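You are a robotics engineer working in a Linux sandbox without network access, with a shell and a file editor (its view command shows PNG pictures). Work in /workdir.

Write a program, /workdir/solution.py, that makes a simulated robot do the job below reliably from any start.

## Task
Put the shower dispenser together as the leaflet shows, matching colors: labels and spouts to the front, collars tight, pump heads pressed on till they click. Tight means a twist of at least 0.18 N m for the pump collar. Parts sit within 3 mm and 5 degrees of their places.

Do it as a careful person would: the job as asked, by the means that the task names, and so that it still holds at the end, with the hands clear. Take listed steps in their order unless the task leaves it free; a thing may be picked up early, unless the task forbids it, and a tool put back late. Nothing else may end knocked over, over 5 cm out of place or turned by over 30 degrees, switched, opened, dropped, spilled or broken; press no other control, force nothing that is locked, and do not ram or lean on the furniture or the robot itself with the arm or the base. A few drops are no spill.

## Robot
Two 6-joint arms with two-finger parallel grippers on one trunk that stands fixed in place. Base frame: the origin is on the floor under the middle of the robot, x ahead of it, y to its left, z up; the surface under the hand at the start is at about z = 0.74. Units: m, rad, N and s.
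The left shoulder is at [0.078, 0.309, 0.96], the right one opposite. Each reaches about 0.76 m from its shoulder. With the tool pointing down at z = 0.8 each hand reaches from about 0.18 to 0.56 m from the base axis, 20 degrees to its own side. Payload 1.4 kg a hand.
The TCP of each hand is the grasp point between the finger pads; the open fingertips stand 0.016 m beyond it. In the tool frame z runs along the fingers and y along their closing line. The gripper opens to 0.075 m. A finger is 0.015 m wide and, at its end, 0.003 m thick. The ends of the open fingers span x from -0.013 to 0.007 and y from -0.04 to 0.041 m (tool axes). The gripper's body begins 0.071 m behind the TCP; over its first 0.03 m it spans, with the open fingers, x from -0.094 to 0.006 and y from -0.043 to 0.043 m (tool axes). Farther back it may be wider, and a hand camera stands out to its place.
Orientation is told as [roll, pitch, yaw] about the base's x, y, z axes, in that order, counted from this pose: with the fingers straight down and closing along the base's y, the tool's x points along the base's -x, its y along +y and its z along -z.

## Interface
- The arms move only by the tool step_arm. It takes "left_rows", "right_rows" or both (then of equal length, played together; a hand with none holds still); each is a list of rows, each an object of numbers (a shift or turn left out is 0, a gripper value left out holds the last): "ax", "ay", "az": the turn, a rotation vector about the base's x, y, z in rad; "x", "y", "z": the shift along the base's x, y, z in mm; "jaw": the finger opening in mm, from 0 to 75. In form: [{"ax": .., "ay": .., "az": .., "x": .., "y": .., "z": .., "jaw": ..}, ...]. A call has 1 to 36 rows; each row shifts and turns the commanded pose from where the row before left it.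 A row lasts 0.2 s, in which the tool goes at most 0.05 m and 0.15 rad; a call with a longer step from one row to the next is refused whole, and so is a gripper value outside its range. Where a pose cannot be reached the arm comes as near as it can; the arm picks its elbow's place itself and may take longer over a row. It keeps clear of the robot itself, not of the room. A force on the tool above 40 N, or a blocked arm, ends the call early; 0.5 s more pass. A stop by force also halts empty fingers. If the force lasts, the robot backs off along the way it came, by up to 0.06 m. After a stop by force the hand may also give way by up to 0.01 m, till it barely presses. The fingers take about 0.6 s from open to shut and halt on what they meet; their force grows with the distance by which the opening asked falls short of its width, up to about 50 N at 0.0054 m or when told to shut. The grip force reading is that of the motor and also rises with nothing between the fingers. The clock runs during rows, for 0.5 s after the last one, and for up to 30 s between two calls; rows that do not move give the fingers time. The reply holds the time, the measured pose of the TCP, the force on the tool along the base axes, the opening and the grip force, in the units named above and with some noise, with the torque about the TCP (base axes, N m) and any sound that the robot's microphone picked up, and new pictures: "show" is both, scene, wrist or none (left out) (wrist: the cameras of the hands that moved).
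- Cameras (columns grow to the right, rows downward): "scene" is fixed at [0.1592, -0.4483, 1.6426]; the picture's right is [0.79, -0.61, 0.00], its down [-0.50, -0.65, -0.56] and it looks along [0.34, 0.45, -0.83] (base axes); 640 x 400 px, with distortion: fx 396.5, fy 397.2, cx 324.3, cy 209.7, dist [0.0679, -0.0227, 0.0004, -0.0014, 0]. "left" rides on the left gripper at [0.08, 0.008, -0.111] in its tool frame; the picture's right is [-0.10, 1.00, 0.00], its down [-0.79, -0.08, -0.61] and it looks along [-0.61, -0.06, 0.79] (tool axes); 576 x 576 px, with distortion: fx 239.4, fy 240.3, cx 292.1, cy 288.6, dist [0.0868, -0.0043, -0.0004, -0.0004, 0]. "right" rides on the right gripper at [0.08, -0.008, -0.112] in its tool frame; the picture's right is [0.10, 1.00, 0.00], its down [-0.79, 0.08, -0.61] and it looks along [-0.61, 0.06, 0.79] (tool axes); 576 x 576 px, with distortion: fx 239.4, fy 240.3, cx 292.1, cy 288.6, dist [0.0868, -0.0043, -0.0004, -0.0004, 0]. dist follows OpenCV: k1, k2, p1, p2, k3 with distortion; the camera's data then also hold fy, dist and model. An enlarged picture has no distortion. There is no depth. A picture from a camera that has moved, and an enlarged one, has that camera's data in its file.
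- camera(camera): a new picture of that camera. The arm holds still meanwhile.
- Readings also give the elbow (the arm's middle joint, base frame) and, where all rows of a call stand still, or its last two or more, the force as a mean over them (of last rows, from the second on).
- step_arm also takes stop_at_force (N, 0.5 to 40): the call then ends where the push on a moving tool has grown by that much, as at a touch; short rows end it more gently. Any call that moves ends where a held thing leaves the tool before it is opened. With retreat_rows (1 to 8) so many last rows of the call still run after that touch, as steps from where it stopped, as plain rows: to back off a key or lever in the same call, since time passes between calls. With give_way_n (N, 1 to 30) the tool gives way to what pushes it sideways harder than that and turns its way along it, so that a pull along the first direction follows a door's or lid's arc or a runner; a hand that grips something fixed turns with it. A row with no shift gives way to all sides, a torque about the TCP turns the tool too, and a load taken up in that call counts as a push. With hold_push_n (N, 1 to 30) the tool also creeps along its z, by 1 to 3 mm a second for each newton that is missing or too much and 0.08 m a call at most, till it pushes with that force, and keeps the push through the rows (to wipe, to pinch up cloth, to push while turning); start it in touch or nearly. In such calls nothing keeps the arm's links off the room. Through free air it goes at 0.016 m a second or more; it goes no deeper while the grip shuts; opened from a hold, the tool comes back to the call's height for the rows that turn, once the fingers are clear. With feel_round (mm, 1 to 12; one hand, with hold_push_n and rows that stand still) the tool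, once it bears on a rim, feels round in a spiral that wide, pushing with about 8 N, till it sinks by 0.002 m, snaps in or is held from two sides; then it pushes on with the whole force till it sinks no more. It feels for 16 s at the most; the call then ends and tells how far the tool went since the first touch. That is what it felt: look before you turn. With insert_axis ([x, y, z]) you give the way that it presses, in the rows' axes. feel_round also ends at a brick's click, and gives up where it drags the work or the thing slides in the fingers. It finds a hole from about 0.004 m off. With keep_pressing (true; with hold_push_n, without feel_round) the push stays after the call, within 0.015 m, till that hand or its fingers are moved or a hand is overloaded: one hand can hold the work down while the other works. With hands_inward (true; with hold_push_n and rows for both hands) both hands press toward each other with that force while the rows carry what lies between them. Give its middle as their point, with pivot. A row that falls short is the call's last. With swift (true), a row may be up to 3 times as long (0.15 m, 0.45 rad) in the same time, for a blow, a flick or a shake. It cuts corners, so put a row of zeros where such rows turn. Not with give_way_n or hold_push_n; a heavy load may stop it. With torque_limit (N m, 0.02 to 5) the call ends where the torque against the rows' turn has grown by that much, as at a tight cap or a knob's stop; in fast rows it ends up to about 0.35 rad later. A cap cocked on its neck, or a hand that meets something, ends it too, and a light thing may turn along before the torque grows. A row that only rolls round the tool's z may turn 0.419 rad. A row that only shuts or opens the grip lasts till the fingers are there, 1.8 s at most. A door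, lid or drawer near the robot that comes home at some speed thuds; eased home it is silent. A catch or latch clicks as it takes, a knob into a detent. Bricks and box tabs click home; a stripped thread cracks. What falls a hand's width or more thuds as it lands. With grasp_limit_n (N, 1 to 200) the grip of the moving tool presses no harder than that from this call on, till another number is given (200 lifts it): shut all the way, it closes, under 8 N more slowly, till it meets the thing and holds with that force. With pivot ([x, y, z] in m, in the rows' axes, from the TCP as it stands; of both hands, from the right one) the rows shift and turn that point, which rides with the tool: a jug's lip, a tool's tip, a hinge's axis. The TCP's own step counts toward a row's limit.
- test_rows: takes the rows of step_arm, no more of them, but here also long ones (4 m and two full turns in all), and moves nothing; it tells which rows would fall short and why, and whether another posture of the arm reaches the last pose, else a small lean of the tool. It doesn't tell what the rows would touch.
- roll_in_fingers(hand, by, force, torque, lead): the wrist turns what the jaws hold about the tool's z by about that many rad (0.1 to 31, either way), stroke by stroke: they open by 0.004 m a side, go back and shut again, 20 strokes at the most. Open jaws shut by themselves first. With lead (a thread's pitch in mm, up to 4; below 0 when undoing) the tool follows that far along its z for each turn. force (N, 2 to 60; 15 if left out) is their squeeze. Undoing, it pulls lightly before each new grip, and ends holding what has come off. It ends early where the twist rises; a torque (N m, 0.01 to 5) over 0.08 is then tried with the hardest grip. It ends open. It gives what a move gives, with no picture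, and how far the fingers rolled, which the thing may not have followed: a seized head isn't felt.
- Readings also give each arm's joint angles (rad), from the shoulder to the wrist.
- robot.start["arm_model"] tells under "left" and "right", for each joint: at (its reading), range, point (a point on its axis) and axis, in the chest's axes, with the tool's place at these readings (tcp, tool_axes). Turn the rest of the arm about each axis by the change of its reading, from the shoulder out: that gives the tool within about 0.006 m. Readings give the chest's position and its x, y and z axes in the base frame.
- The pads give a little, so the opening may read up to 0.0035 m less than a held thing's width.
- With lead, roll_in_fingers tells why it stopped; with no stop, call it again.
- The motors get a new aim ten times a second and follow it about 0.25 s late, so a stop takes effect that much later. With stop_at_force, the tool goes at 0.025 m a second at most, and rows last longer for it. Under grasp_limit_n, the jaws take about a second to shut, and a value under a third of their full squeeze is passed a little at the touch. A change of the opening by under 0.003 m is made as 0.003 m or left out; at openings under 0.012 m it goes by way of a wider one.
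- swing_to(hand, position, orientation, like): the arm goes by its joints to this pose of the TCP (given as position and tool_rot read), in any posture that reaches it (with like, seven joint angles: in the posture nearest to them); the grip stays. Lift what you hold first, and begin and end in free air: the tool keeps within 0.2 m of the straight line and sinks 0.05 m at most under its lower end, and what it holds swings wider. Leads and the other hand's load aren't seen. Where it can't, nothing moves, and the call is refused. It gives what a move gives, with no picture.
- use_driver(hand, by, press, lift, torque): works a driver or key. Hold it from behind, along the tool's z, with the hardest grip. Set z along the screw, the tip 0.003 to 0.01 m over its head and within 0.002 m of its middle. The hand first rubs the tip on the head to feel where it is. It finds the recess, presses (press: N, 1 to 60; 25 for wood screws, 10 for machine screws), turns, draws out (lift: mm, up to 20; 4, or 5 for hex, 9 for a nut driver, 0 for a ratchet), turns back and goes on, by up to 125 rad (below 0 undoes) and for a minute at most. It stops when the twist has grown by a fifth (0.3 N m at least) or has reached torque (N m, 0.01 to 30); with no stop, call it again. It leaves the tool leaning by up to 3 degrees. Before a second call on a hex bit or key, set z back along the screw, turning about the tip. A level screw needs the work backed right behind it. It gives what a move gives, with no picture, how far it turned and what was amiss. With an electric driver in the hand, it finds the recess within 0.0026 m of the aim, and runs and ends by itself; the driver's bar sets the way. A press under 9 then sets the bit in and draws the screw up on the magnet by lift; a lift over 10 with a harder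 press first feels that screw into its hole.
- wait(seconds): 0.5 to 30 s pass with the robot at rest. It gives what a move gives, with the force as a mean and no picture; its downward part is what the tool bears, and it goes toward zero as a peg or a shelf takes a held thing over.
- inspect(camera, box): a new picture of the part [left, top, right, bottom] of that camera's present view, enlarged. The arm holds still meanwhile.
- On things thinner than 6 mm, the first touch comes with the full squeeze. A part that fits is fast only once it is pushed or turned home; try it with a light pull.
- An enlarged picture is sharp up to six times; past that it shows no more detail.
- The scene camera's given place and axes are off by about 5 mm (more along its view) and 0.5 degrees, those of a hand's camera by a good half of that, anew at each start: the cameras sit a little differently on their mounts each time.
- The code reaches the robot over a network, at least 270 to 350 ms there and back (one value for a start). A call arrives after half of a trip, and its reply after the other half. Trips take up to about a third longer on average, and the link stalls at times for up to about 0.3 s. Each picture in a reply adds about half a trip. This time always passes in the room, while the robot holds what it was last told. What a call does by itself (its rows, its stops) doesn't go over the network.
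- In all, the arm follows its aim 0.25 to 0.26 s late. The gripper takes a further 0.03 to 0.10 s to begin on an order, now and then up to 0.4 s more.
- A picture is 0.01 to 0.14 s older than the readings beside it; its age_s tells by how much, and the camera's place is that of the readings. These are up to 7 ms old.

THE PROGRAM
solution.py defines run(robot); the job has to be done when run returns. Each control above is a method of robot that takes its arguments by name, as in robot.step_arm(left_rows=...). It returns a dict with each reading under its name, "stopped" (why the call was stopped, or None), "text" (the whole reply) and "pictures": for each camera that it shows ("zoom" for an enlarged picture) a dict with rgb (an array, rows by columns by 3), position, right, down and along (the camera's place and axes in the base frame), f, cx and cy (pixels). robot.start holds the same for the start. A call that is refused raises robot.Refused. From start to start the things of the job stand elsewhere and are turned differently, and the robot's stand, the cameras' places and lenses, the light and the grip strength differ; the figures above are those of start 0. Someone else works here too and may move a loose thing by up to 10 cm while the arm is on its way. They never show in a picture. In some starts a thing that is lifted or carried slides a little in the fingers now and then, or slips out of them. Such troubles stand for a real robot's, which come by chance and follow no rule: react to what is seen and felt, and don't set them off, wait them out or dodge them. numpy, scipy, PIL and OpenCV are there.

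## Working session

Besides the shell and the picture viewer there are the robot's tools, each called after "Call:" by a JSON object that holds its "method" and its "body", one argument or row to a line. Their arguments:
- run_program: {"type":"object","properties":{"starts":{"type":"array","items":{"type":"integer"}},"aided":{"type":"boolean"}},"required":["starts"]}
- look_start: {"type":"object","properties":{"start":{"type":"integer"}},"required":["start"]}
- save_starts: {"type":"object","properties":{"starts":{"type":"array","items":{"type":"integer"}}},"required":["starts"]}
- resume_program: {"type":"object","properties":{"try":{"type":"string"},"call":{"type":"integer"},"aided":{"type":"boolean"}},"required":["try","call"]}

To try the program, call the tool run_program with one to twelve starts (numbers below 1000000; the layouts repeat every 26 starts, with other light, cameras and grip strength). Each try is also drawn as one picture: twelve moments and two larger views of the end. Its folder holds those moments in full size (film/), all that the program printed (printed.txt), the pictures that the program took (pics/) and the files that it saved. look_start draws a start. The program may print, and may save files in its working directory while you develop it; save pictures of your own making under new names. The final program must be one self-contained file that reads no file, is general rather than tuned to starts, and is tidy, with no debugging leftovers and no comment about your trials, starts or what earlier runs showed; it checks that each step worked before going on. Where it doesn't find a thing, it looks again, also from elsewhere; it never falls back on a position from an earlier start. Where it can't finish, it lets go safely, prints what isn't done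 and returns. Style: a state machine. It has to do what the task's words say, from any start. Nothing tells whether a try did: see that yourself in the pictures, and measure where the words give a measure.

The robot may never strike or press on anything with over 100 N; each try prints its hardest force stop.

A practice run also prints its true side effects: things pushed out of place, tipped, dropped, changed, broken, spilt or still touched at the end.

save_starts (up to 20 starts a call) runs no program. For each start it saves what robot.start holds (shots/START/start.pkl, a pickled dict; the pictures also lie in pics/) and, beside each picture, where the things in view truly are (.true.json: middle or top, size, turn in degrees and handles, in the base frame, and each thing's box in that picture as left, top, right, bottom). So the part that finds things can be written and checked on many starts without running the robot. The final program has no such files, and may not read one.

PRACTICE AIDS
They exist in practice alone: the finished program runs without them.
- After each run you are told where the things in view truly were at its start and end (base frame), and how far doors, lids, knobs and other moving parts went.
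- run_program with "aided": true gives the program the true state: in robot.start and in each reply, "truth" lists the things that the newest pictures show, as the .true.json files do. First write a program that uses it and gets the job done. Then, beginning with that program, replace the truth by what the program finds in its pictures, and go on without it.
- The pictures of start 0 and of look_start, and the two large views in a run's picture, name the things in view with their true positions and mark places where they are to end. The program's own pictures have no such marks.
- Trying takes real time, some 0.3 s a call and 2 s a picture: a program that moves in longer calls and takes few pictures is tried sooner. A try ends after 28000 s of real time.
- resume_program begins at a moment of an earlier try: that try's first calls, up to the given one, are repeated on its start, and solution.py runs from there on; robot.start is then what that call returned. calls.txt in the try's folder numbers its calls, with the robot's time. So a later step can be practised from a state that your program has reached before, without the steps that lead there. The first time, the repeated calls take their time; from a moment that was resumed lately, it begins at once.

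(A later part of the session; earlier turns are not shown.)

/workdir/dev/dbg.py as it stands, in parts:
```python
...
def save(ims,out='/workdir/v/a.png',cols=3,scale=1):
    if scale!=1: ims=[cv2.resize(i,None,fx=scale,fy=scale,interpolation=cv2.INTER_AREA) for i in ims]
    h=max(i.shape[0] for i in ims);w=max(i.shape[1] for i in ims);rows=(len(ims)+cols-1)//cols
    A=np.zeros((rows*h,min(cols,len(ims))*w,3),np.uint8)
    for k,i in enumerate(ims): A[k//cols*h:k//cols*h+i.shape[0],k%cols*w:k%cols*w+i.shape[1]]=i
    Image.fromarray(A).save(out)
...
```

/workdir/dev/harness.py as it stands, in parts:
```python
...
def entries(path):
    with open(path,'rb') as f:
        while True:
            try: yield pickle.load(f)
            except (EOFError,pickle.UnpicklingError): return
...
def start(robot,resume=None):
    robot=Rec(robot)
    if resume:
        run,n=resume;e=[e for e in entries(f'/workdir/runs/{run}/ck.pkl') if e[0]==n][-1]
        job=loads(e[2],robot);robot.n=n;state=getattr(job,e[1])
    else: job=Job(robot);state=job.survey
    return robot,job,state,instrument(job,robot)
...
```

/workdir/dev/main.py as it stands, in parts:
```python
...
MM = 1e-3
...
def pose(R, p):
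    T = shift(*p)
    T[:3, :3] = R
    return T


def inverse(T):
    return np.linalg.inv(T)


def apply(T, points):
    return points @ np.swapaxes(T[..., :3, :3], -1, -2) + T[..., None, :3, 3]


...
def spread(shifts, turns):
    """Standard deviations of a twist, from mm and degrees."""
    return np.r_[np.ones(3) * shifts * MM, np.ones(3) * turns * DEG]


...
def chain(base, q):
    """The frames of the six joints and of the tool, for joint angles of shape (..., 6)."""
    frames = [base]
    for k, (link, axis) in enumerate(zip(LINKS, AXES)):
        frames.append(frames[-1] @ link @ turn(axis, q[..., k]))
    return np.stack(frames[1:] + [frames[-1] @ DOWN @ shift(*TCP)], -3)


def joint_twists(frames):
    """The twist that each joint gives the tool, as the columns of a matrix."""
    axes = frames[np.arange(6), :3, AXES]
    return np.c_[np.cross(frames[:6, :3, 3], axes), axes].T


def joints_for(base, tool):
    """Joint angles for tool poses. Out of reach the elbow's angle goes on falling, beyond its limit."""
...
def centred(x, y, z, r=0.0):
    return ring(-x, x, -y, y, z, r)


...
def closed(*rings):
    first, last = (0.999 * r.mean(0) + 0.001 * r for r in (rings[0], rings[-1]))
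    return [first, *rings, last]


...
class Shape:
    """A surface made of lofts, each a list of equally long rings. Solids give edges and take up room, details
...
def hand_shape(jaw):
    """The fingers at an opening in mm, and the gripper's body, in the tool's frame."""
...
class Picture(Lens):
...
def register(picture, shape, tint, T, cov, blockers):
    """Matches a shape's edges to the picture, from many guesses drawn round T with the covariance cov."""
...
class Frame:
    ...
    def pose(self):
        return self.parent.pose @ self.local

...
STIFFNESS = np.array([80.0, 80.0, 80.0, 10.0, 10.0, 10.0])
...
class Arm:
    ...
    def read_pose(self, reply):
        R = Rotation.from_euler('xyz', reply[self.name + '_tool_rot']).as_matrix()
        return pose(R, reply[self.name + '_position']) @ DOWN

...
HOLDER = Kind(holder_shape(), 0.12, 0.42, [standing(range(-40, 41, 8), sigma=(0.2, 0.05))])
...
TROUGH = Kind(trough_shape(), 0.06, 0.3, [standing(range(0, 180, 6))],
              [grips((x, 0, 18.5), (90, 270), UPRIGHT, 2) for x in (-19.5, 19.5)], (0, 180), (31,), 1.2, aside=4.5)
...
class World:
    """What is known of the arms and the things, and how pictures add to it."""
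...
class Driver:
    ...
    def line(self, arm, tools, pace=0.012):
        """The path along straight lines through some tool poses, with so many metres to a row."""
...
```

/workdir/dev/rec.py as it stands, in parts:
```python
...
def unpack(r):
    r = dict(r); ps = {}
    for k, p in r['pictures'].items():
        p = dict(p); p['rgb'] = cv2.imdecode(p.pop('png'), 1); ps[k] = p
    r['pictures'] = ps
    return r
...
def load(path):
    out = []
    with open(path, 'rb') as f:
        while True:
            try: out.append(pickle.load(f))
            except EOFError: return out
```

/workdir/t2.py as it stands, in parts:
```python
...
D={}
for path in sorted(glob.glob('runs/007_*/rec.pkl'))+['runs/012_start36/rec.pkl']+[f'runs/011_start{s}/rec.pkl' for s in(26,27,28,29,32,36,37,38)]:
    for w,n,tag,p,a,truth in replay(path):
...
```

View /workdir/v/b.png

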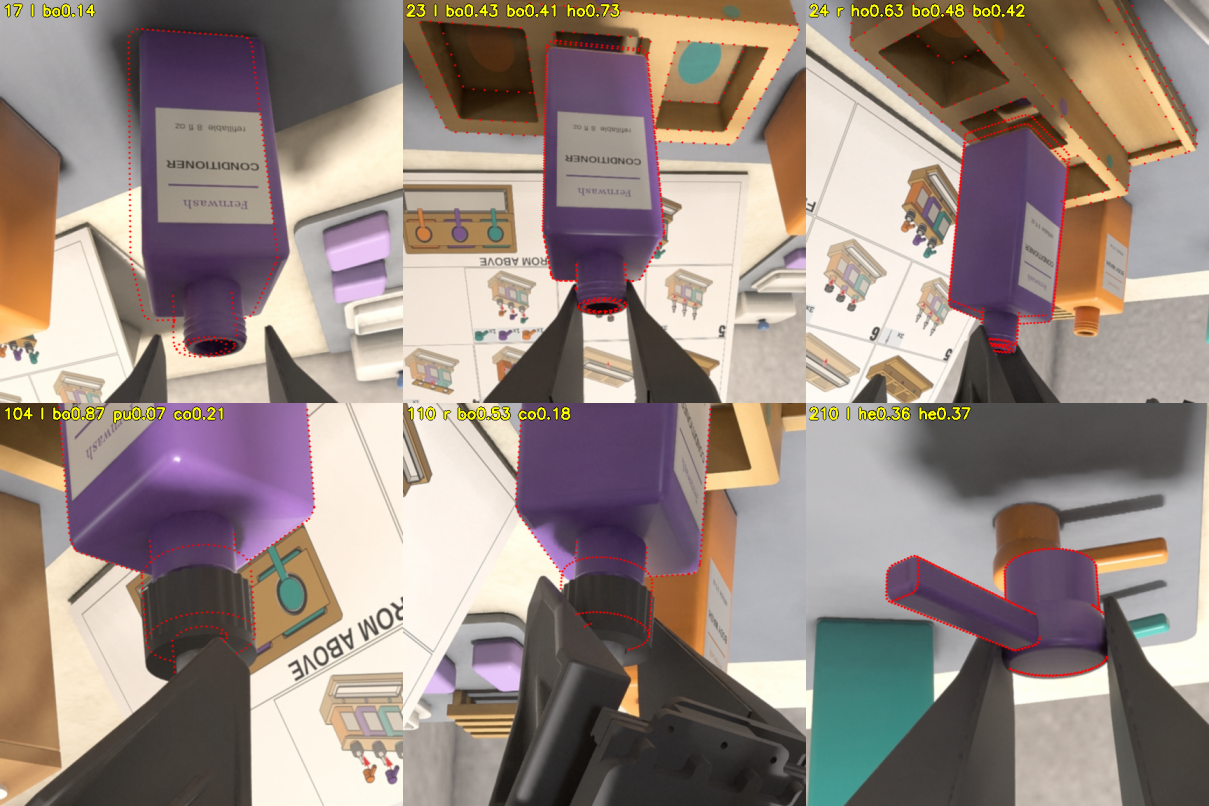

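View /workdir/v/a.png

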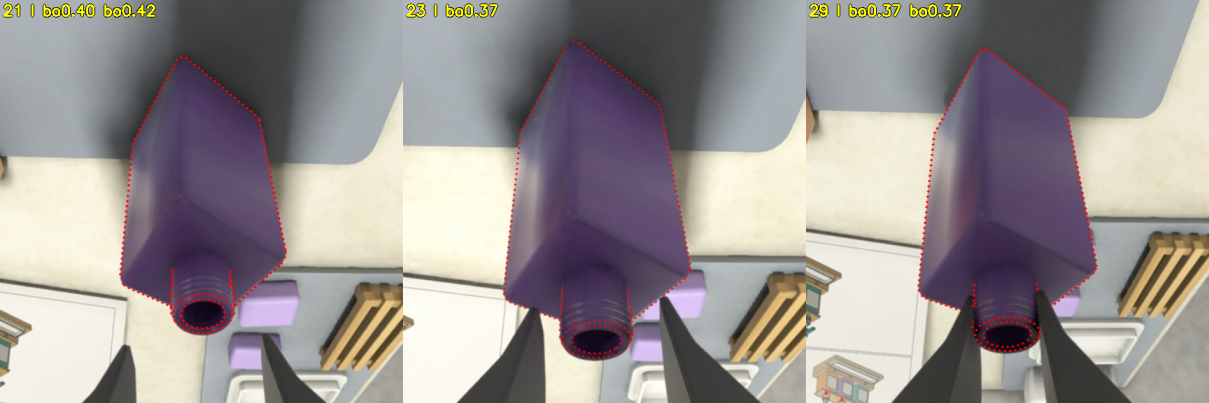

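```bash
cd /workdir; cat > t4.py <<'E'
from dev.dbg import *
from harness import entries
import sys
st=pickle.load(open('shots/0/start.pkl','rb'));W=World(st)
def walk(run):
    cmd={};out=[]
    for n,name,kw,r,tag in entries(f'runs/{run}/rec.pkl'):
        if not cmd: cmd={a.name:a.read_pose(r) for a in W.arms};eye={a.name:inverse(a.read_pose(r))@Picture(rec.unpack(r)['pictures'][a.name],None).read for a in W.arms};last={}
        if name in('camera','inspect'):
            p=list(r['pictures'].values())[0];u,_,vt=np.linalg.svd(np.c_[p['right'],p['down'],p['along']]);a=W.arms[kw['camera']=='right']
            if a.name in last: last[a.name]['later']=joints_for(a.mount,pose(u@vt,p['position'])@inverse(eye[a.name]))
        if name!='step_arm': continue
        if r['stopped']: break
        for a in W.arms:
            rows=kw.get(a.name+'_rows')
            if not rows: continue
            for row in rows:
                v=np.array([row.get(k,0) for k in 'xyz'])*MM;w=np.array([row.get(k,0) for k in('ax','ay','az')]);T=cmd[a.name];cmd[a.name]=pose(Rotation.from_rotvec(w).as_matrix()@T[:3,:3],T[:3,3]+v)
            e=dict(n=n,a=a,rows=len(rows),c=joints_for(a.mount,cmd[a.name]),q=joints_for(a.mount,a.read_pose(r)),r=r,prev=last.get(a.name),later=None);last[a.name]=e;out.append(e)
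    return out
if __name__=='__main__':
  lo,hi=int(sys.argv[2]),int(sys.argv[3]);d=lambda v:' '.join('%5.2f'%x for x in np.degrees(v))
  for e in walk(sys.argv[1]):
    p=e['prev']
    if p and lo<=e['n']<=hi:
        q0=p['later'] if p['later'] is not None else p['q']
        print(e['n'],e['a'].name[0],e['rows'],'| c-q0',d(e['c']-q0),'| lead',d(e['c']-e['q']),'| creep',d(e['later']-e['q']) if e['later'] is not None else '')
E
python3 t4.py 013_start30 43 98; python3 t4.py 013_start36 27 40; python3 - <<'E'
from t4 import *
E=[]
for run in ('013_start30','013_start36'):
  for e in walk(run):
    a=e['a'];r=e['r'];F=chain(a.mount,e['q']);p=F[-1,:3,3]
    for key in ('_contact_force',):
        f=np.array(r[a.name+key]);t=np.array(r[a.name+'_torque'])
        tau=-np.r_[f,t+np.cross(p,f)]@joint_twists(F)
        E.append(np.r_[tau/STIFFNESS,e['c']-e['q']])
E=np.degrees(np.array(E))
for j in range(6):
    k=np.polyfit(E[:,6+j],E[:,j],1);print(j,k,np.std(E[:,j]-E[:,6+j]).round(2),np.std(E[:,6+j]).round(2))
E
```

```text
43 r 13 | c-q0 20.75 29.29 -53.57 26.40 14.91 11.25 | lead  0.09  0.51  0.07 -0.14  0.14  0.12 | creep -0.01  0.19 -0.41  0.27 -0.00  0.03
46 r 2 | c-q0  0.47 -3.36  5.03 -4.44  1.68  1.20 | lead  0.32 -1.75  1.08 -1.29  0.65  0.45 | creep -0.02  0.00 -0.07  0.04 -0.02  0.02
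49 r 2 | c-q0  0.49 -2.84  3.95 -3.14  1.06  0.66 | lead  0.21 -1.49  0.83 -1.06  0.80  0.64 | creep 
50 r 1 | c-q0 -0.69 -2.08  2.68 -2.31  0.91  0.85 | lead -0.33 -1.01 -0.18 -0.54  0.40  0.63 | creep -0.01  0.40 -0.75  0.50 -0.02  0.03
53 r 2 | c-q0  0.19 -2.15  0.96 -1.66 -1.63 -1.11 | lead  0.01 -1.53  0.41 -1.11 -0.56 -0.29 | creep 
54 r 5 | c-q0  0.05 -5.51 20.68 -17.21  0.06  0.29 | lead  0.01 -1.60  0.93 -1.49 -0.09  0.17 | creep -0.01  0.03 -0.07  0.08 -0.04  0.03
57 r 2 | c-q0  0.01 -0.87  2.15 -2.62  0.81  0.84 | lead -0.04 -0.79  0.84 -1.06  0.52  0.38 | creep -0.02 -0.03 -0.07  0.16  0.03  0.03
60 r 5 | c-q0 -0.01  0.89  5.54 -6.16 -0.50 -0.34 | lead -0.12  0.70  0.46 -0.93 -0.15 -0.08 | creep 
61 r 5 | c-q0 -0.15  1.87  4.99 -6.48 -0.10 -0.10 | lead -0.14  0.89  0.60 -1.11 -0.06 -0.07 | creep 
62 r 1 | c-q0 -0.14  0.89  0.60 -1.11 -0.06 -0.07 | lead -0.04  0.92  0.55 -0.98 -0.19 -0.16 | creep 
63 r 4 | c-q0  0.14 -1.98 -8.50 10.27  0.22  0.24 | lead  0.10 -1.64 -0.16  0.28  0.18  0.20 | creep  0.02 -0.00 -0.26  0.32  0.01  0.04
66 r 13 | c-q0 -18.99 -17.84 69.45 -49.53 -8.16 -7.05 | lead -0.10  0.91 -0.52 -1.06  0.05  0.04 | creep  0.06  0.06 -0.07  0.10 -0.14 -0.05
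68 r 3 | c-q0 -0.73  5.12  1.77 -7.24  2.33  2.23 | lead -0.15  0.76  0.31 -0.72  0.41  0.28 | creep -0.05 -0.09 -0.01  0.15  0.03  0.02
70 r 2 | c-q0 -0.30  1.91 -0.66 -1.73 -1.01 -1.20 | lead -0.17  0.68 -0.65 -0.76 -0.75 -0.49 | creep 
71 r 2 | c-q0  0.21 -0.77 -0.78 -0.59 -1.11 -0.56 | lead -0.10 -0.68 -0.53 -0.29 -0.37 -0.41 | creep 
72 r 1 | c-q0 -0.10 -0.68 -0.53 -0.29 -0.37 -0.41 | lead -0.03 -0.62 -0.56 -0.03 -0.43 -0.40 | creep 
73 r 4 | c-q0  0.12 -10.22 -1.76 11.75  0.24  0.25 | lead  0.04 -1.01 -0.71  0.92  0.04  0.02 | creep -0.03  0.01 -0.11  0.18 -0.01 -0.04
75 r 11 | c-q0 21.89 28.43 -84.84 56.97 -4.74 -4.46 | lead  0.20  0.97 -0.55  0.12 -0.50 -0.16 | creep  0.02  0.08 -0.12  0.13 -0.05 -0.03
78 r 2 | c-q0  0.37 -1.05  2.65 -2.26 -1.03 -0.47 | lead  0.30 -0.70 -0.32 -0.18 -0.78 -0.42 | creep  0.02  0.17 -0.02  0.13 -0.14 -0.06
81 r 2 | c-q0 -0.13 -1.37  0.92 -1.31  0.87  0.95 | lead  0.13 -1.06 -0.57 -0.32  0.28  0.43 | creep 
82 r 2 | c-q0  0.48 -1.33 -0.02 -1.06 -0.78  0.36 | lead  0.20 -0.92 -0.76 -0.07 -0.45  0.37 | creep -0.03  0.32 -0.60  0.42  0.06 -0.02
85 r 3 | c-q0 -0.40 -1.83  6.41 -6.58  1.56  1.14 | lead -0.21 -1.02  0.22 -0.82  0.61  0.64 | creep -0.10  0.15 -0.20  0.28  0.13  0.08
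88 r 2 | c-q0 -0.40  0.15  1.63 -2.26 -0.79  0.68 | lead -0.18  0.28 -0.30 -0.16 -0.41  0.46 | creep  0.00  0.14 -0.12  0.23 -0.03 -0.02
91 r 2 | c-q0  0.39  0.04  0.89 -1.44  1.00 -0.42 | lead  0.13  0.07 -0.65  0.17  0.35 -0.24 | creep 
92 r 2 | c-q0  0.32  0.82 -1.06  1.09 -0.87 -0.64 | lead  0.24  0.71 -0.75  0.32 -0.50 -0.43 | creep -0.02  0.03 -0.20  0.18 -0.02  0.04
95 r 2 | c-q0 -0.38 -0.36  0.64 -1.61  0.99 -0.43 | lead -0.02 -0.12 -0.66  0.18  0.40 -0.36 | creep 
96 r 2 | c-q0  0.13  1.04  0.34 -0.96 -0.43  0.22 | lead -0.19  0.80 -0.37 -0.02 -0.03  0.16 | creep 
97 r 2 | c-q0 -0.56  1.09  0.68 -1.21  0.13  0.75 | lead -0.26  1.13 -0.13  0.04 -0.08  0.59 | creep 
98 r 2 | c-q0  0.14  1.69  0.81 -1.13 -0.68  0.87 | lead  0.02  1.53  0.71 -0.44 -0.47  0.70 | creep -0.00  0.03 -0.13  0.19  0.01 -0.02
27 r 5 | c-q0 -9.26 13.92 -26.66 13.63  1.56 13.43 | lead -0.30  0.96 -0.92  0.67  0.27  0.37 | creep  0.02  0.24 -0.34  0.03 -0.29 -0.10
30 r 2 | c-q0  1.08  1.85  1.13 -2.30 -1.33 -1.56 | lead  0.32  0.94  0.09 -0.35 -0.54 -0.61 | creep  0.06  0.15 -0.24  0.08 -0.26 -0.14
33 r 2 | c-q0 -0.13  1.06  0.53 -0.85  1.14  0.21 | lead -0.02  1.16 -1.01  0.23  0.05  0.01 | creep 
34 r 1 | c-q0 -0.02  1.70 -1.91  1.08 -1.25  0.01 | lead  0.11  0.83 -0.97  0.39 -0.71 -0.02 | creep  0.07  0.10 -0.07 -0.12 -0.24 -0.15
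37 r 2 | c-q0 -0.81 -1.65  1.91 -2.10 -0.63 -0.24 | lead -0.44 -0.91 -0.52  0.04 -0.55 -0.17 | creep 
38 r 1 | c-q0 -0.65 -1.07 -1.85  1.55 -0.32 -0.71 | lead -0.29 -0.96 -1.47  0.96 -0.39 -0.49 | creep 
39 r 3 | c-q0  0.61  1.84  1.41 -3.26 -0.24 -0.31 | lead  0.16  0.40  0.74 -0.83 -0.26 -0.02 | creep 
40 r 5 | c-q0 -0.43  2.75  0.37 -2.89  0.03  0.68 | lead -0.18  1.75  0.70 -2.00  0.20  0.04 | creep 
0 [ 0.99 -0.06] 0.36 0.3
1 [ 0.84 -0.06] 0.97 1.46
2 [0.98 0.25] 0.8 1.16
3 [ 1.15 -0.62] 5.52 2.78
4 [0.64 0.08] 1.19 1.83
5 [0.96 0.12] 0.63 1.11
```

```bash
cd /workdir; cat > t6.py <<'E'
from t4 import *
import glob
def grav(mount,q):
    F=chain(mount,q);O=F[:,:3,3];J=joint_twists(F);tau=np.zeros(6)
    for j,m,p in ((1,1.14,(O[1]+O[2])/2),(2,.68,.45*O[2]+.55*O[3]),(3,.46,(O[3]+O[4])/2),(4,.37,O[4]),(5,.95,apply(F[-1],HAND_CENTRE[None])[0])):
        f=np.array([0,0,-9.8*m]);tau[:j+1]+=(np.r_[f,np.cross(p,f)]@J)[:j+1]
    return tau
def data(run,skip=lambda n:False):
    D=[]
    for e in walk(run):
        p=e['prev']
        if not p or skip(e['n']): continue
        q0=p['later'] if p['later'] is not None else p['q'];q=e['q'] if e['later'] is None else e['later']
        D.append((e['n'],e['a'].name,e['rows'],np.degrees(q-q0),np.degrees(e['c']-q),grav(e['a'].mount,q),np.degrees(e['q']-q)))
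    return D
if __name__=='__main__':
    import matplotlib;matplotlib.use('Agg');import matplotlib.pyplot as plt
    R=[('013_start30',lambda n:n in(29,61,62,97,98,101,102) or n>110),('013_start36',lambda n:n>38),('012_start36',lambda n:30<n<56),('013_start33',lambda n:False)]
    fig,ax=plt.subplots(2,6,figsize=(18,8))
    for run,skip in R:
        for n,h,rows,dq,lead,tau,_ in data(run,skip):
            for j in range(6):
                if .25<abs(dq[j]) and rows<7: ax[int(h=='right'),j].plot(tau[j] if j else dq[j],lead[j],('^' if dq[j]>0 else 'v'),color={'013_start30':'r','013_start33':'g'}.get(run,'b'),ms=3+2*min(abs(dq[j]),3),mfc='none')
    for a in ax.ravel(): a.grid()
    plt.tight_layout();plt.savefig('v/a.png',dpi=70)
E
python3 -c "import matplotlib" 2>&1; python3 t6.py
```

```text
Traceback (most recent call last):
  File "<string>", line 1, in <module>
    import matplotlib
ModuleNotFoundError: No module named 'matplotlib'Traceback (most recent call last):
  File "/workdir/t6.py", line 17, in <module>
    import matplotlib;matplotlib.use('Agg');import matplotlib.pyplot as plt
    ^^^^^^^^^^^^^^^^^
ModuleNotFoundError: No module named 'matplotlib'
```

```bash
cd /workdir; python3 - <<'E'
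s=open('t6.py').read();i=s.index("    import matplotlib")
open('t6.py','w').write(s[:i]+'''    R=[('013_start30',lambda n:n in(29,61,62,97,98,101,102) or n>110),('013_start36',lambda n:n>38),('012_start36',lambda n:30<n<56),('013_start33',lambda n:False)]
    im=np.full((760,1500,3),255,np.uint8);XR=[10,14,9,3,2,1]
    for j in range(6):
        for h in range(2):
            x0,y0=j*250+125,h*380+190
            for v in np.arange(-2,1.6,.5): cv2.line(im,(x0-115,int(y0-v*90)),(x0+115,int(y0-v*90)),(0,0,0) if v==0 else (210,210,210))
            cv2.line(im,(x0,y0-150),(x0,y0+180),(210,210,210));cv2.putText(im,'j%d %s +-%g'%(j,'LR'[h],XR[j]),(x0-100,y0-160),0,.6,(0,0,0))
    for run,skip in R:
        for n,h,rows,dq,lead,tau,_ in data(run,skip):
            for j in range(6):
                if .25<abs(dq[j]): cv2.drawMarker(im,(int(j*250+125+115*np.clip((tau[j] if j else dq[j])/XR[j],-1,1)),int((h=='right')*380+190-90*lead[j])),{'013_start30':(255,0,0),'013_start33':(0,160,0)}.get(run,(0,0,255)),cv2.MARKER_TRIANGLE_UP if dq[j]>0 else cv2.MARKER_CROSS,int(4+2*min(abs(dq[j]),3)) if rows<7 else 2)
    save([im])
''')
E
python3 t6.py
```

```text
(no output)
```

View /workdir/v/a.png

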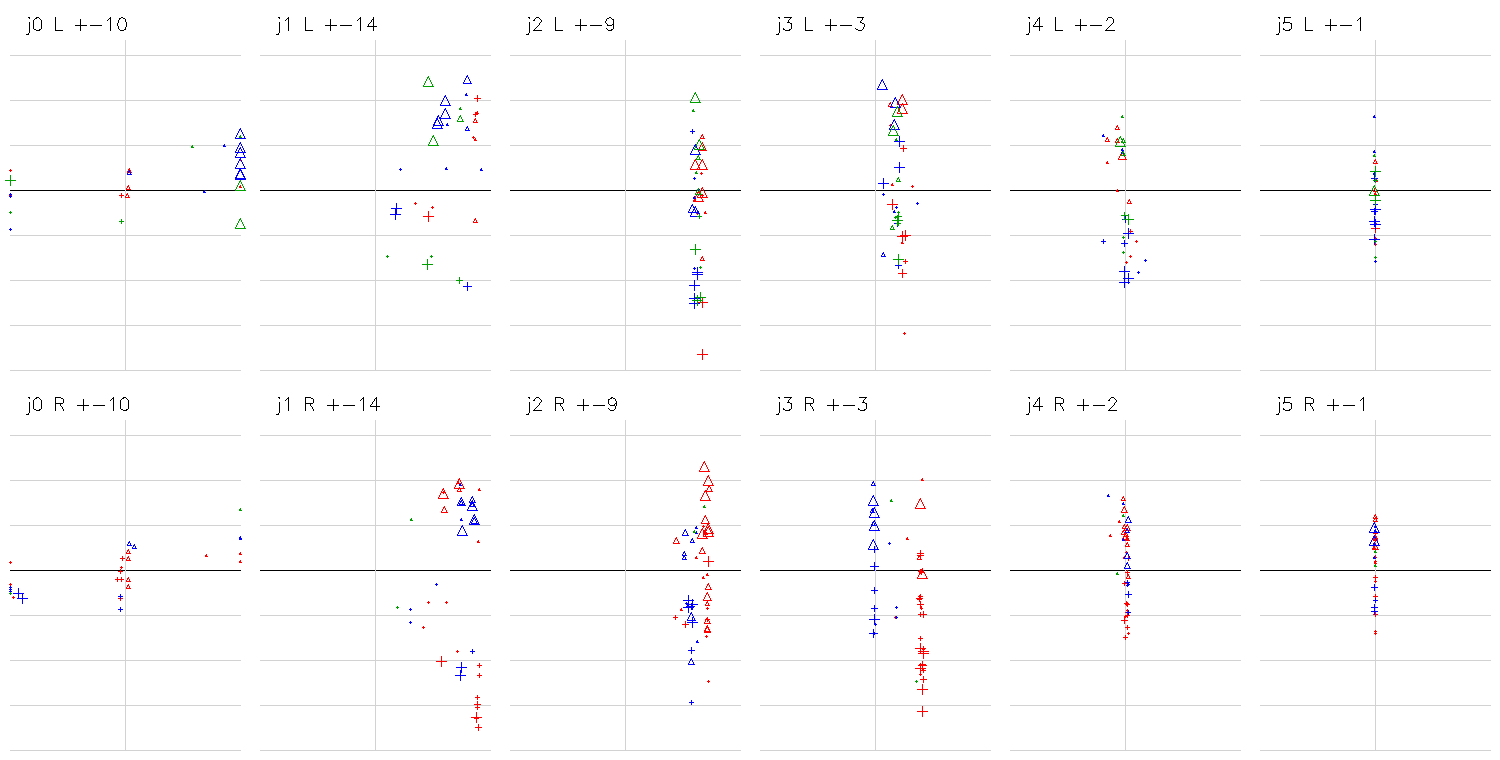

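```bash
cd /workdir; python3 - <<'E'
from dev.dbg import *
from harness import entries
import glob
for f in sorted(glob.glob('runs/00*/rec.pkl')):
    for e in entries(f):
        n,name,kw,r=e[:4]
        if 'hold_push_n' in kw:
            h='left' if 'left_rows' in kw else 'right'
            print(f,n,{k:v for k,v in kw.items() if 'rows' not in k},len(kw[h+'_rows']),r['time_s'],r[h+'_position'],r[h+'_tool_rot'],r[h+'_contact_force'],r['stopped'],[l for l in r['text'].split('\n') if not l.startswith(('left','right','chest','time_s'))])
E
python3 ov.py 013_start36 28 29 32 35 36 26 s=.7
```

```text
runs/008_start7/rec.pkl 14 {'hold_push_n': 12} 10 22.5 [0.3668, -0.158, 0.762] [0.014, -0.188, 0.337] [-4.8, -2.2, 14.5] None []
```

View /workdir/v/a.png

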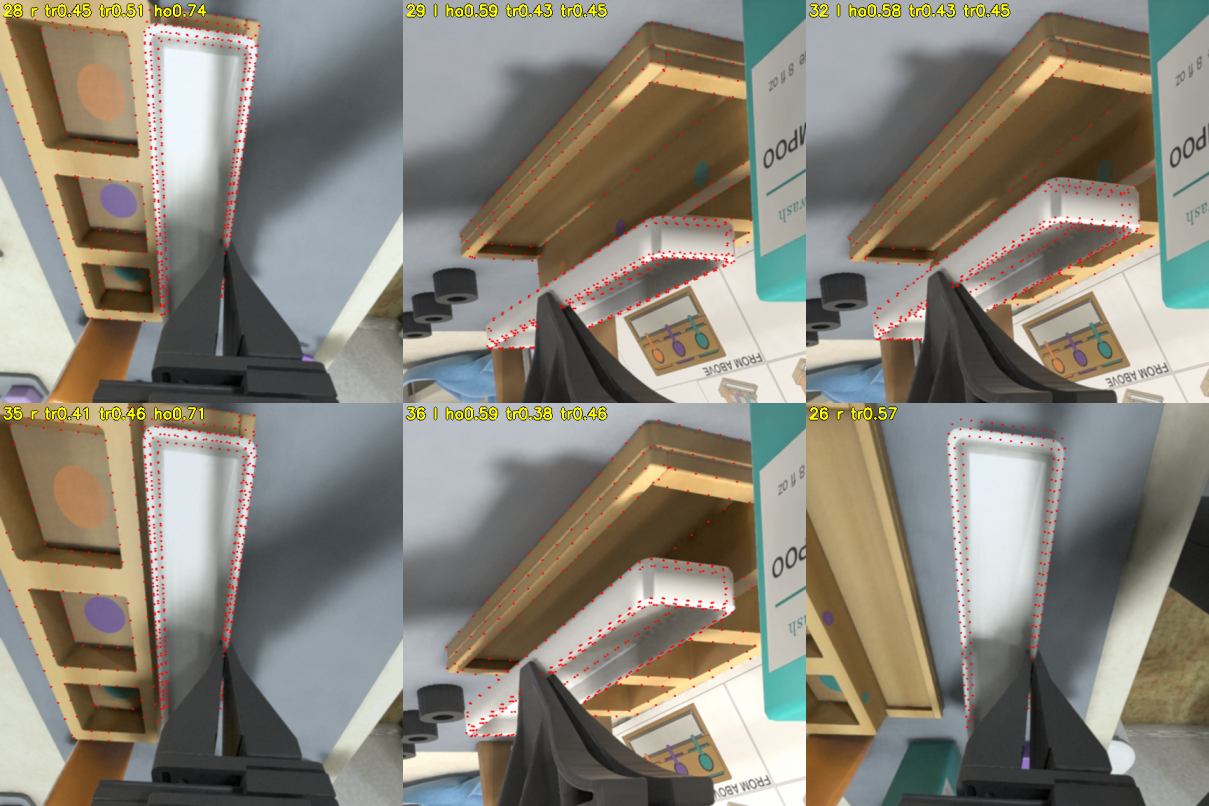

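```bash
cd /workdir; cat > t7.py <<'E'
from dev.dbg import *
from harness import entries
run=sys.argv[1];ims={}
spec=[tuple(map(int,a.split(','))) for a in sys.argv[2:]]
P={n:list(rec.unpack(r)['pictures'].values())[0]['rgb'] for n,name,kw,r,tag in entries(f'runs/{run}/rec.pkl') if n in [s[0] for s in spec]}
save([cv2.resize(P[n][y:y+w,x:x+w],(420,420),interpolation=cv2.INTER_CUBIC) for n,x,y,w in spec])
E
python3 t7.py 013_start36 26,180,0,220 36,290,190,220 35,170,0,220 29,290,260,220 21,100,0,400 36,40,330,220
```

```text
Traceback (most recent call last):
  File "/workdir/t7.py", line 5, in <module>
    P={n:list(rec.unpack(r)['pictures'].values())[0]['rgb'] for n,name,kw,r,tag in entries(f'runs/{run}/rec.pkl') if n in [s[0] for s in spec]}
         ~~~~~~~~~~~~~~~~~~~~~~~~~~~~~~~~~~~~~~~~^^^
IndexError: list index out of range
```

View /workdir/v/a.png

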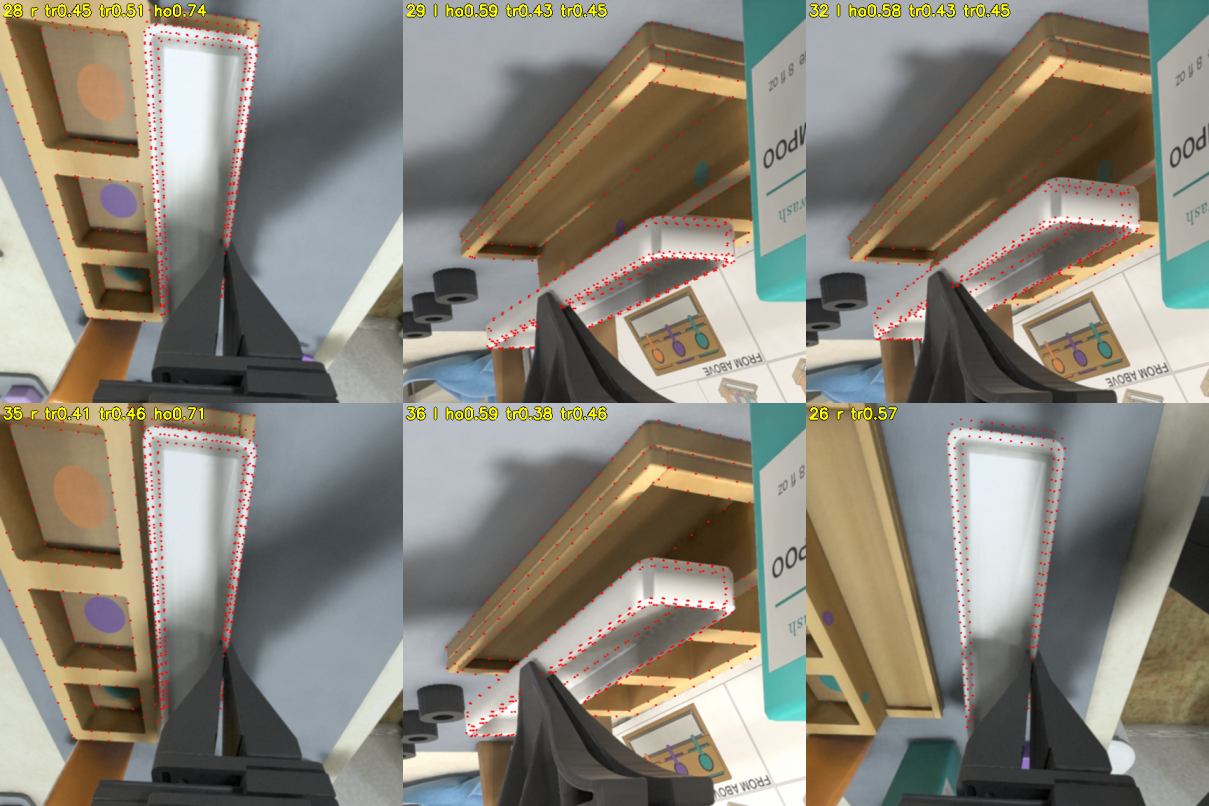

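```bash
cd /workdir; python3 t7.py 013_start36 26,180,0,220 36,290,190,220 35,170,0,220 29,290,260,220 36,40,330,220 && cp v/a.png v/c.png
```

```text
(no output)
```

View /workdir/v/c.png

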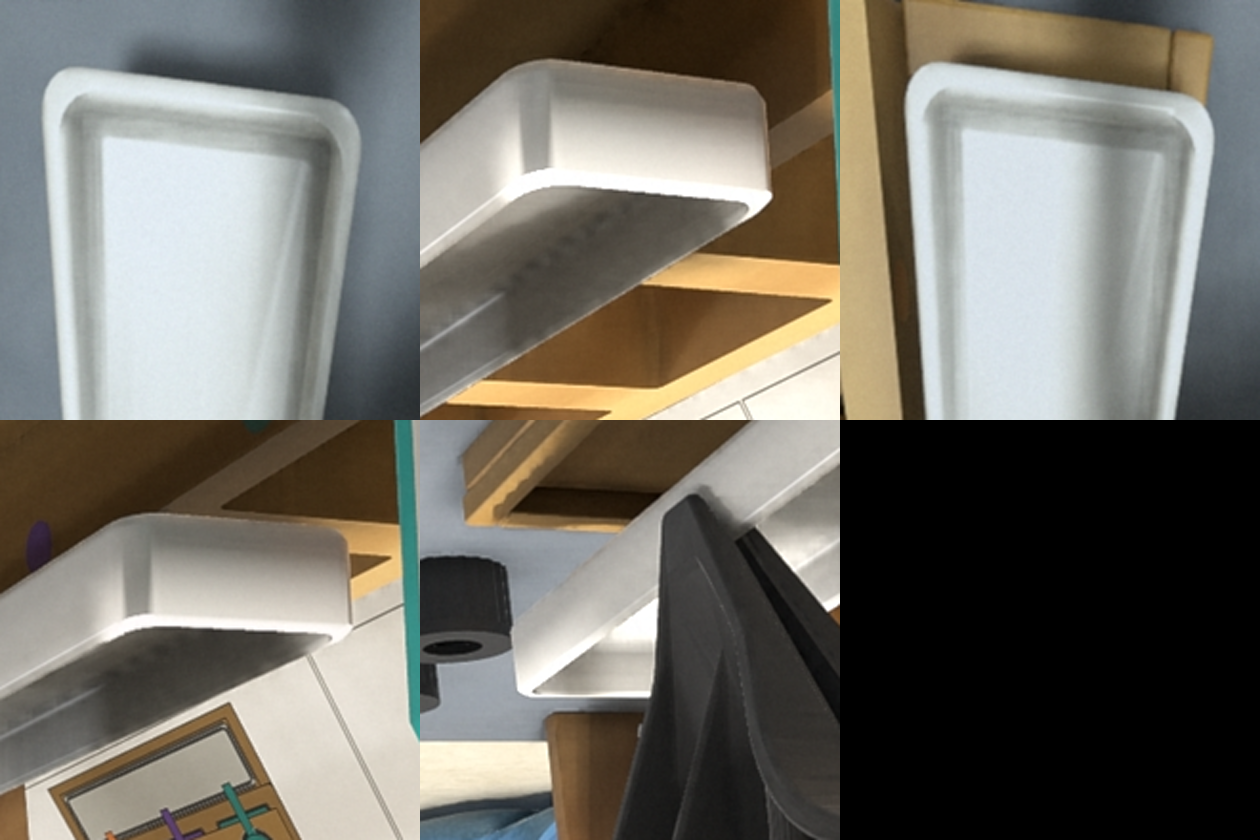

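```bash
cd /workdir; cat > t8.py <<'E'
from dev.dbg import *
from harness import entries
import main as M
pics=[]
for run,ns in (('013_start36',(20,22,26,28,29,31,32,35,36)),('012_start36',(19,21,24,26,27,29,30,56,57))):
    ov={}
    for e in entries(f'runs/{run}/ov.pkl'):
        if e[1]=='trough': ov[e[0]]=e
    for n,name,kw,r,tag in entries(f'runs/{run}/rec.pkl'):
        if n==0: print([t for t in r['truth'] if 'trough' in t['name']])
        if n in ns and n in ov and r['pictures']:
            _,_,T,sup,poses,hands=ov[n];bl=np.vstack([apply(P,hand_shape(round(w/MM)).triangles) for P,w in hands]+[apply(poses['holder'],HOLDER.shape.triangles)])
            pics.append((Picture(list(rec.unpack(r)['pictures'].values())[0],None),T,bl))
def shape(a=20,b=95,t=2.5,c=1.0,r=5,bead=.4,top=15,sharp=False):
    s=Shape([closed(centred(a-c,b-c,0,r-c),centred(a,b,c,r),centred(a,b,top-2,r),centred(a+bead,b+bead,top-1,r),centred(a,b,top,r),centred(a-t,b-t,top,r-1.5),centred(a-t,b-t,2,r-1.5))])
    if not sharp: s.sharp[:]=False
    return s
def score(s):
    v=[register(p,s,'white',T,np.diag(spread(2,1)**2),bl).support for p,T,bl in pics];return np.mean(v),np.min(v)
print(len(pics),'old',score(TROUGH.shape))
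for kw in [{},dict(sharp=True),dict(a=20.5,b=95.5,bead=0),dict(a=19.5),dict(b=94.5),dict(t=2),dict(t=1.5),dict(c=.3),dict(c=2),dict(r=4),dict(r=6),dict(bead=0),dict(top=14.5),dict(top=15.5)]: print(kw,np.round(score(shape(**kw)),3))
E
python3 t8.py
```

```text
[{'name': 'long drip trough', 'centre': [0.368, -0.009, 0.755], 'size': [0.191, 0.041, 0.015], 'yaw': -94.0, 'tilt': 0, 'foot_top_z': [0.748, 0.763]}]
[{'name': 'long drip trough', 'centre': [0.368, -0.009, 0.755], 'size': [0.191, 0.041, 0.015], 'yaw': -94.0, 'tilt': 0, 'foot_top_z': [0.748, 0.763]}]
18 old (np.float64(0.5130602370342335), np.float64(0.3966992750314871))
{} [0.83 0.48]
{'sharp': True} [0.6  0.25]
{'a': 20.5, 'b': 95.5, 'bead': 0} [0.85 0.61]
{'a': 19.5} [0.8  0.49]
{'b': 94.5} [0.82 0.39]
{'t': 2} [0.86 0.62]
{'t': 1.5} [0.84 0.57]
{'c': 0.3} [0.81 0.35]
{'c': 2} [0.85 0.41]
{'r': 4} [0.83 0.52]
{'r': 6} [0.79 0.37]
{'bead': 0} [0.82 0.6 ]
{'top': 14.5} [0.85 0.49]
{'top': 15.5} [0.81 0.34]
```

```bash
cd /workdir; sed -i 's/^for kw in .*/for kw in [dict(a=a,b=a+75,t=t,c=c,r=r,bead=0,top=top) for a,t,c,r,top in ((20.3,2,1.5,4.5,14.7),(20.5,2,1.5,4.5,15),(20.5,2.2,1.5,5,14.5),(20.2,1.8,2,4.5,15))]: print(kw,np.round(score(shape(**kw)),3))/' t8.py; python3 t8.py | tail -4; python3 ov.py 013_start30 15 17 21 s=.7 p=1; python3 t4.py 013_start30 13 20; python3 - <<'E'
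from dev.dbg import *
from harness import entries
for n,name,kw,r,tag in entries('runs/013_start30/rec.pkl'):
    if n in (0,14,15,16,17,19): print(n,r.get('left_position'),[(t['centre'],t['yaw'],t['tilt']) for t in r.get('truth',[]) if 'condit' in t['name']],[(p['position'],p.get('age_s')) for p in r['pictures'].values()][:1])
E
```

```text
{'a': 20.3, 'b': 95.3, 't': 2, 'c': 1.5, 'r': 4.5, 'bead': 0, 'top': 14.7} [0.88 0.55]
{'a': 20.5, 'b': 95.5, 't': 2, 'c': 1.5, 'r': 4.5, 'bead': 0, 'top': 15} [0.88 0.56]
{'a': 20.5, 'b': 95.5, 't': 2.2, 'c': 1.5, 'r': 5, 'bead': 0, 'top': 14.5} [0.87 0.57]
{'a': 20.2, 'b': 95.2, 't': 1.8, 'c': 2, 'r': 4.5, 'bead': 0, 'top': 15} [0.86 0.57]
13 r 9 | c-q0  7.24 -1.78 29.31 -57.74 23.35 24.27 | lead  0.29 -0.40  0.09 -0.41  0.58  0.30 | creep  0.12 -0.04  0.15  0.02  0.04  0.04
14 l 10 | c-q0 -0.03 56.15 -38.78 -31.62 -10.90 -7.41 | lead -0.08  0.39  0.40 -2.00 -0.68 -0.60 | creep -0.00 -0.17  0.46 -0.41  0.06  0.01
16 l 4 | c-q0 -0.40  0.29  6.39 -7.15  0.69  0.93 | lead -0.08  0.75  0.57 -0.77 -0.05  0.00 | creep -0.02 -0.09  0.29 -0.27  0.08 -0.00
18 l 1 | c-q0 -0.45  1.27  0.89 -1.24 -0.77  0.60 | lead -0.26  0.78  0.59 -0.79 -0.46  0.31 | creep 
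19 l 1 | c-q0 -0.26  0.78  0.59 -0.79 -0.46  0.31 | lead -0.25  0.77  0.56 -0.78 -0.42  0.22 | creep 
20 l 4 | c-q0  0.20  0.30 -11.11 12.07  0.18 -0.25 | lead -0.09 -0.55 -1.43  0.68  0.19 -0.10 | creep -0.03 -0.21  0.40 -0.32  0.06  0.03
0 [0.3008, 0.1556, 0.9976] [([0.622, 0.363, 0.812], -117.0, 0)] [(array([ 0.25, -0.5 ,  1.7 ]), 0.052)]
14 [0.6239, 0.3612, 0.8969] [([0.622, 0.363, 0.812], -117.0, 0)] []
15 None [([0.622, 0.363, 0.812], -117.0, 0)] [(array([0.51, 0.42, 0.94]), 0.039)]
16 [0.6252, 0.3598, 0.8758] [([0.622, 0.363, 0.812], -117.0, 0)] []
17 None [([0.622, 0.363, 0.812], -117.0, 0)] [(array([0.51, 0.41, 0.92]), 0.026)]
19 [0.6249, 0.3565, 0.8695] [([0.621, 0.362, 0.813], -118.0, 1)] []
```

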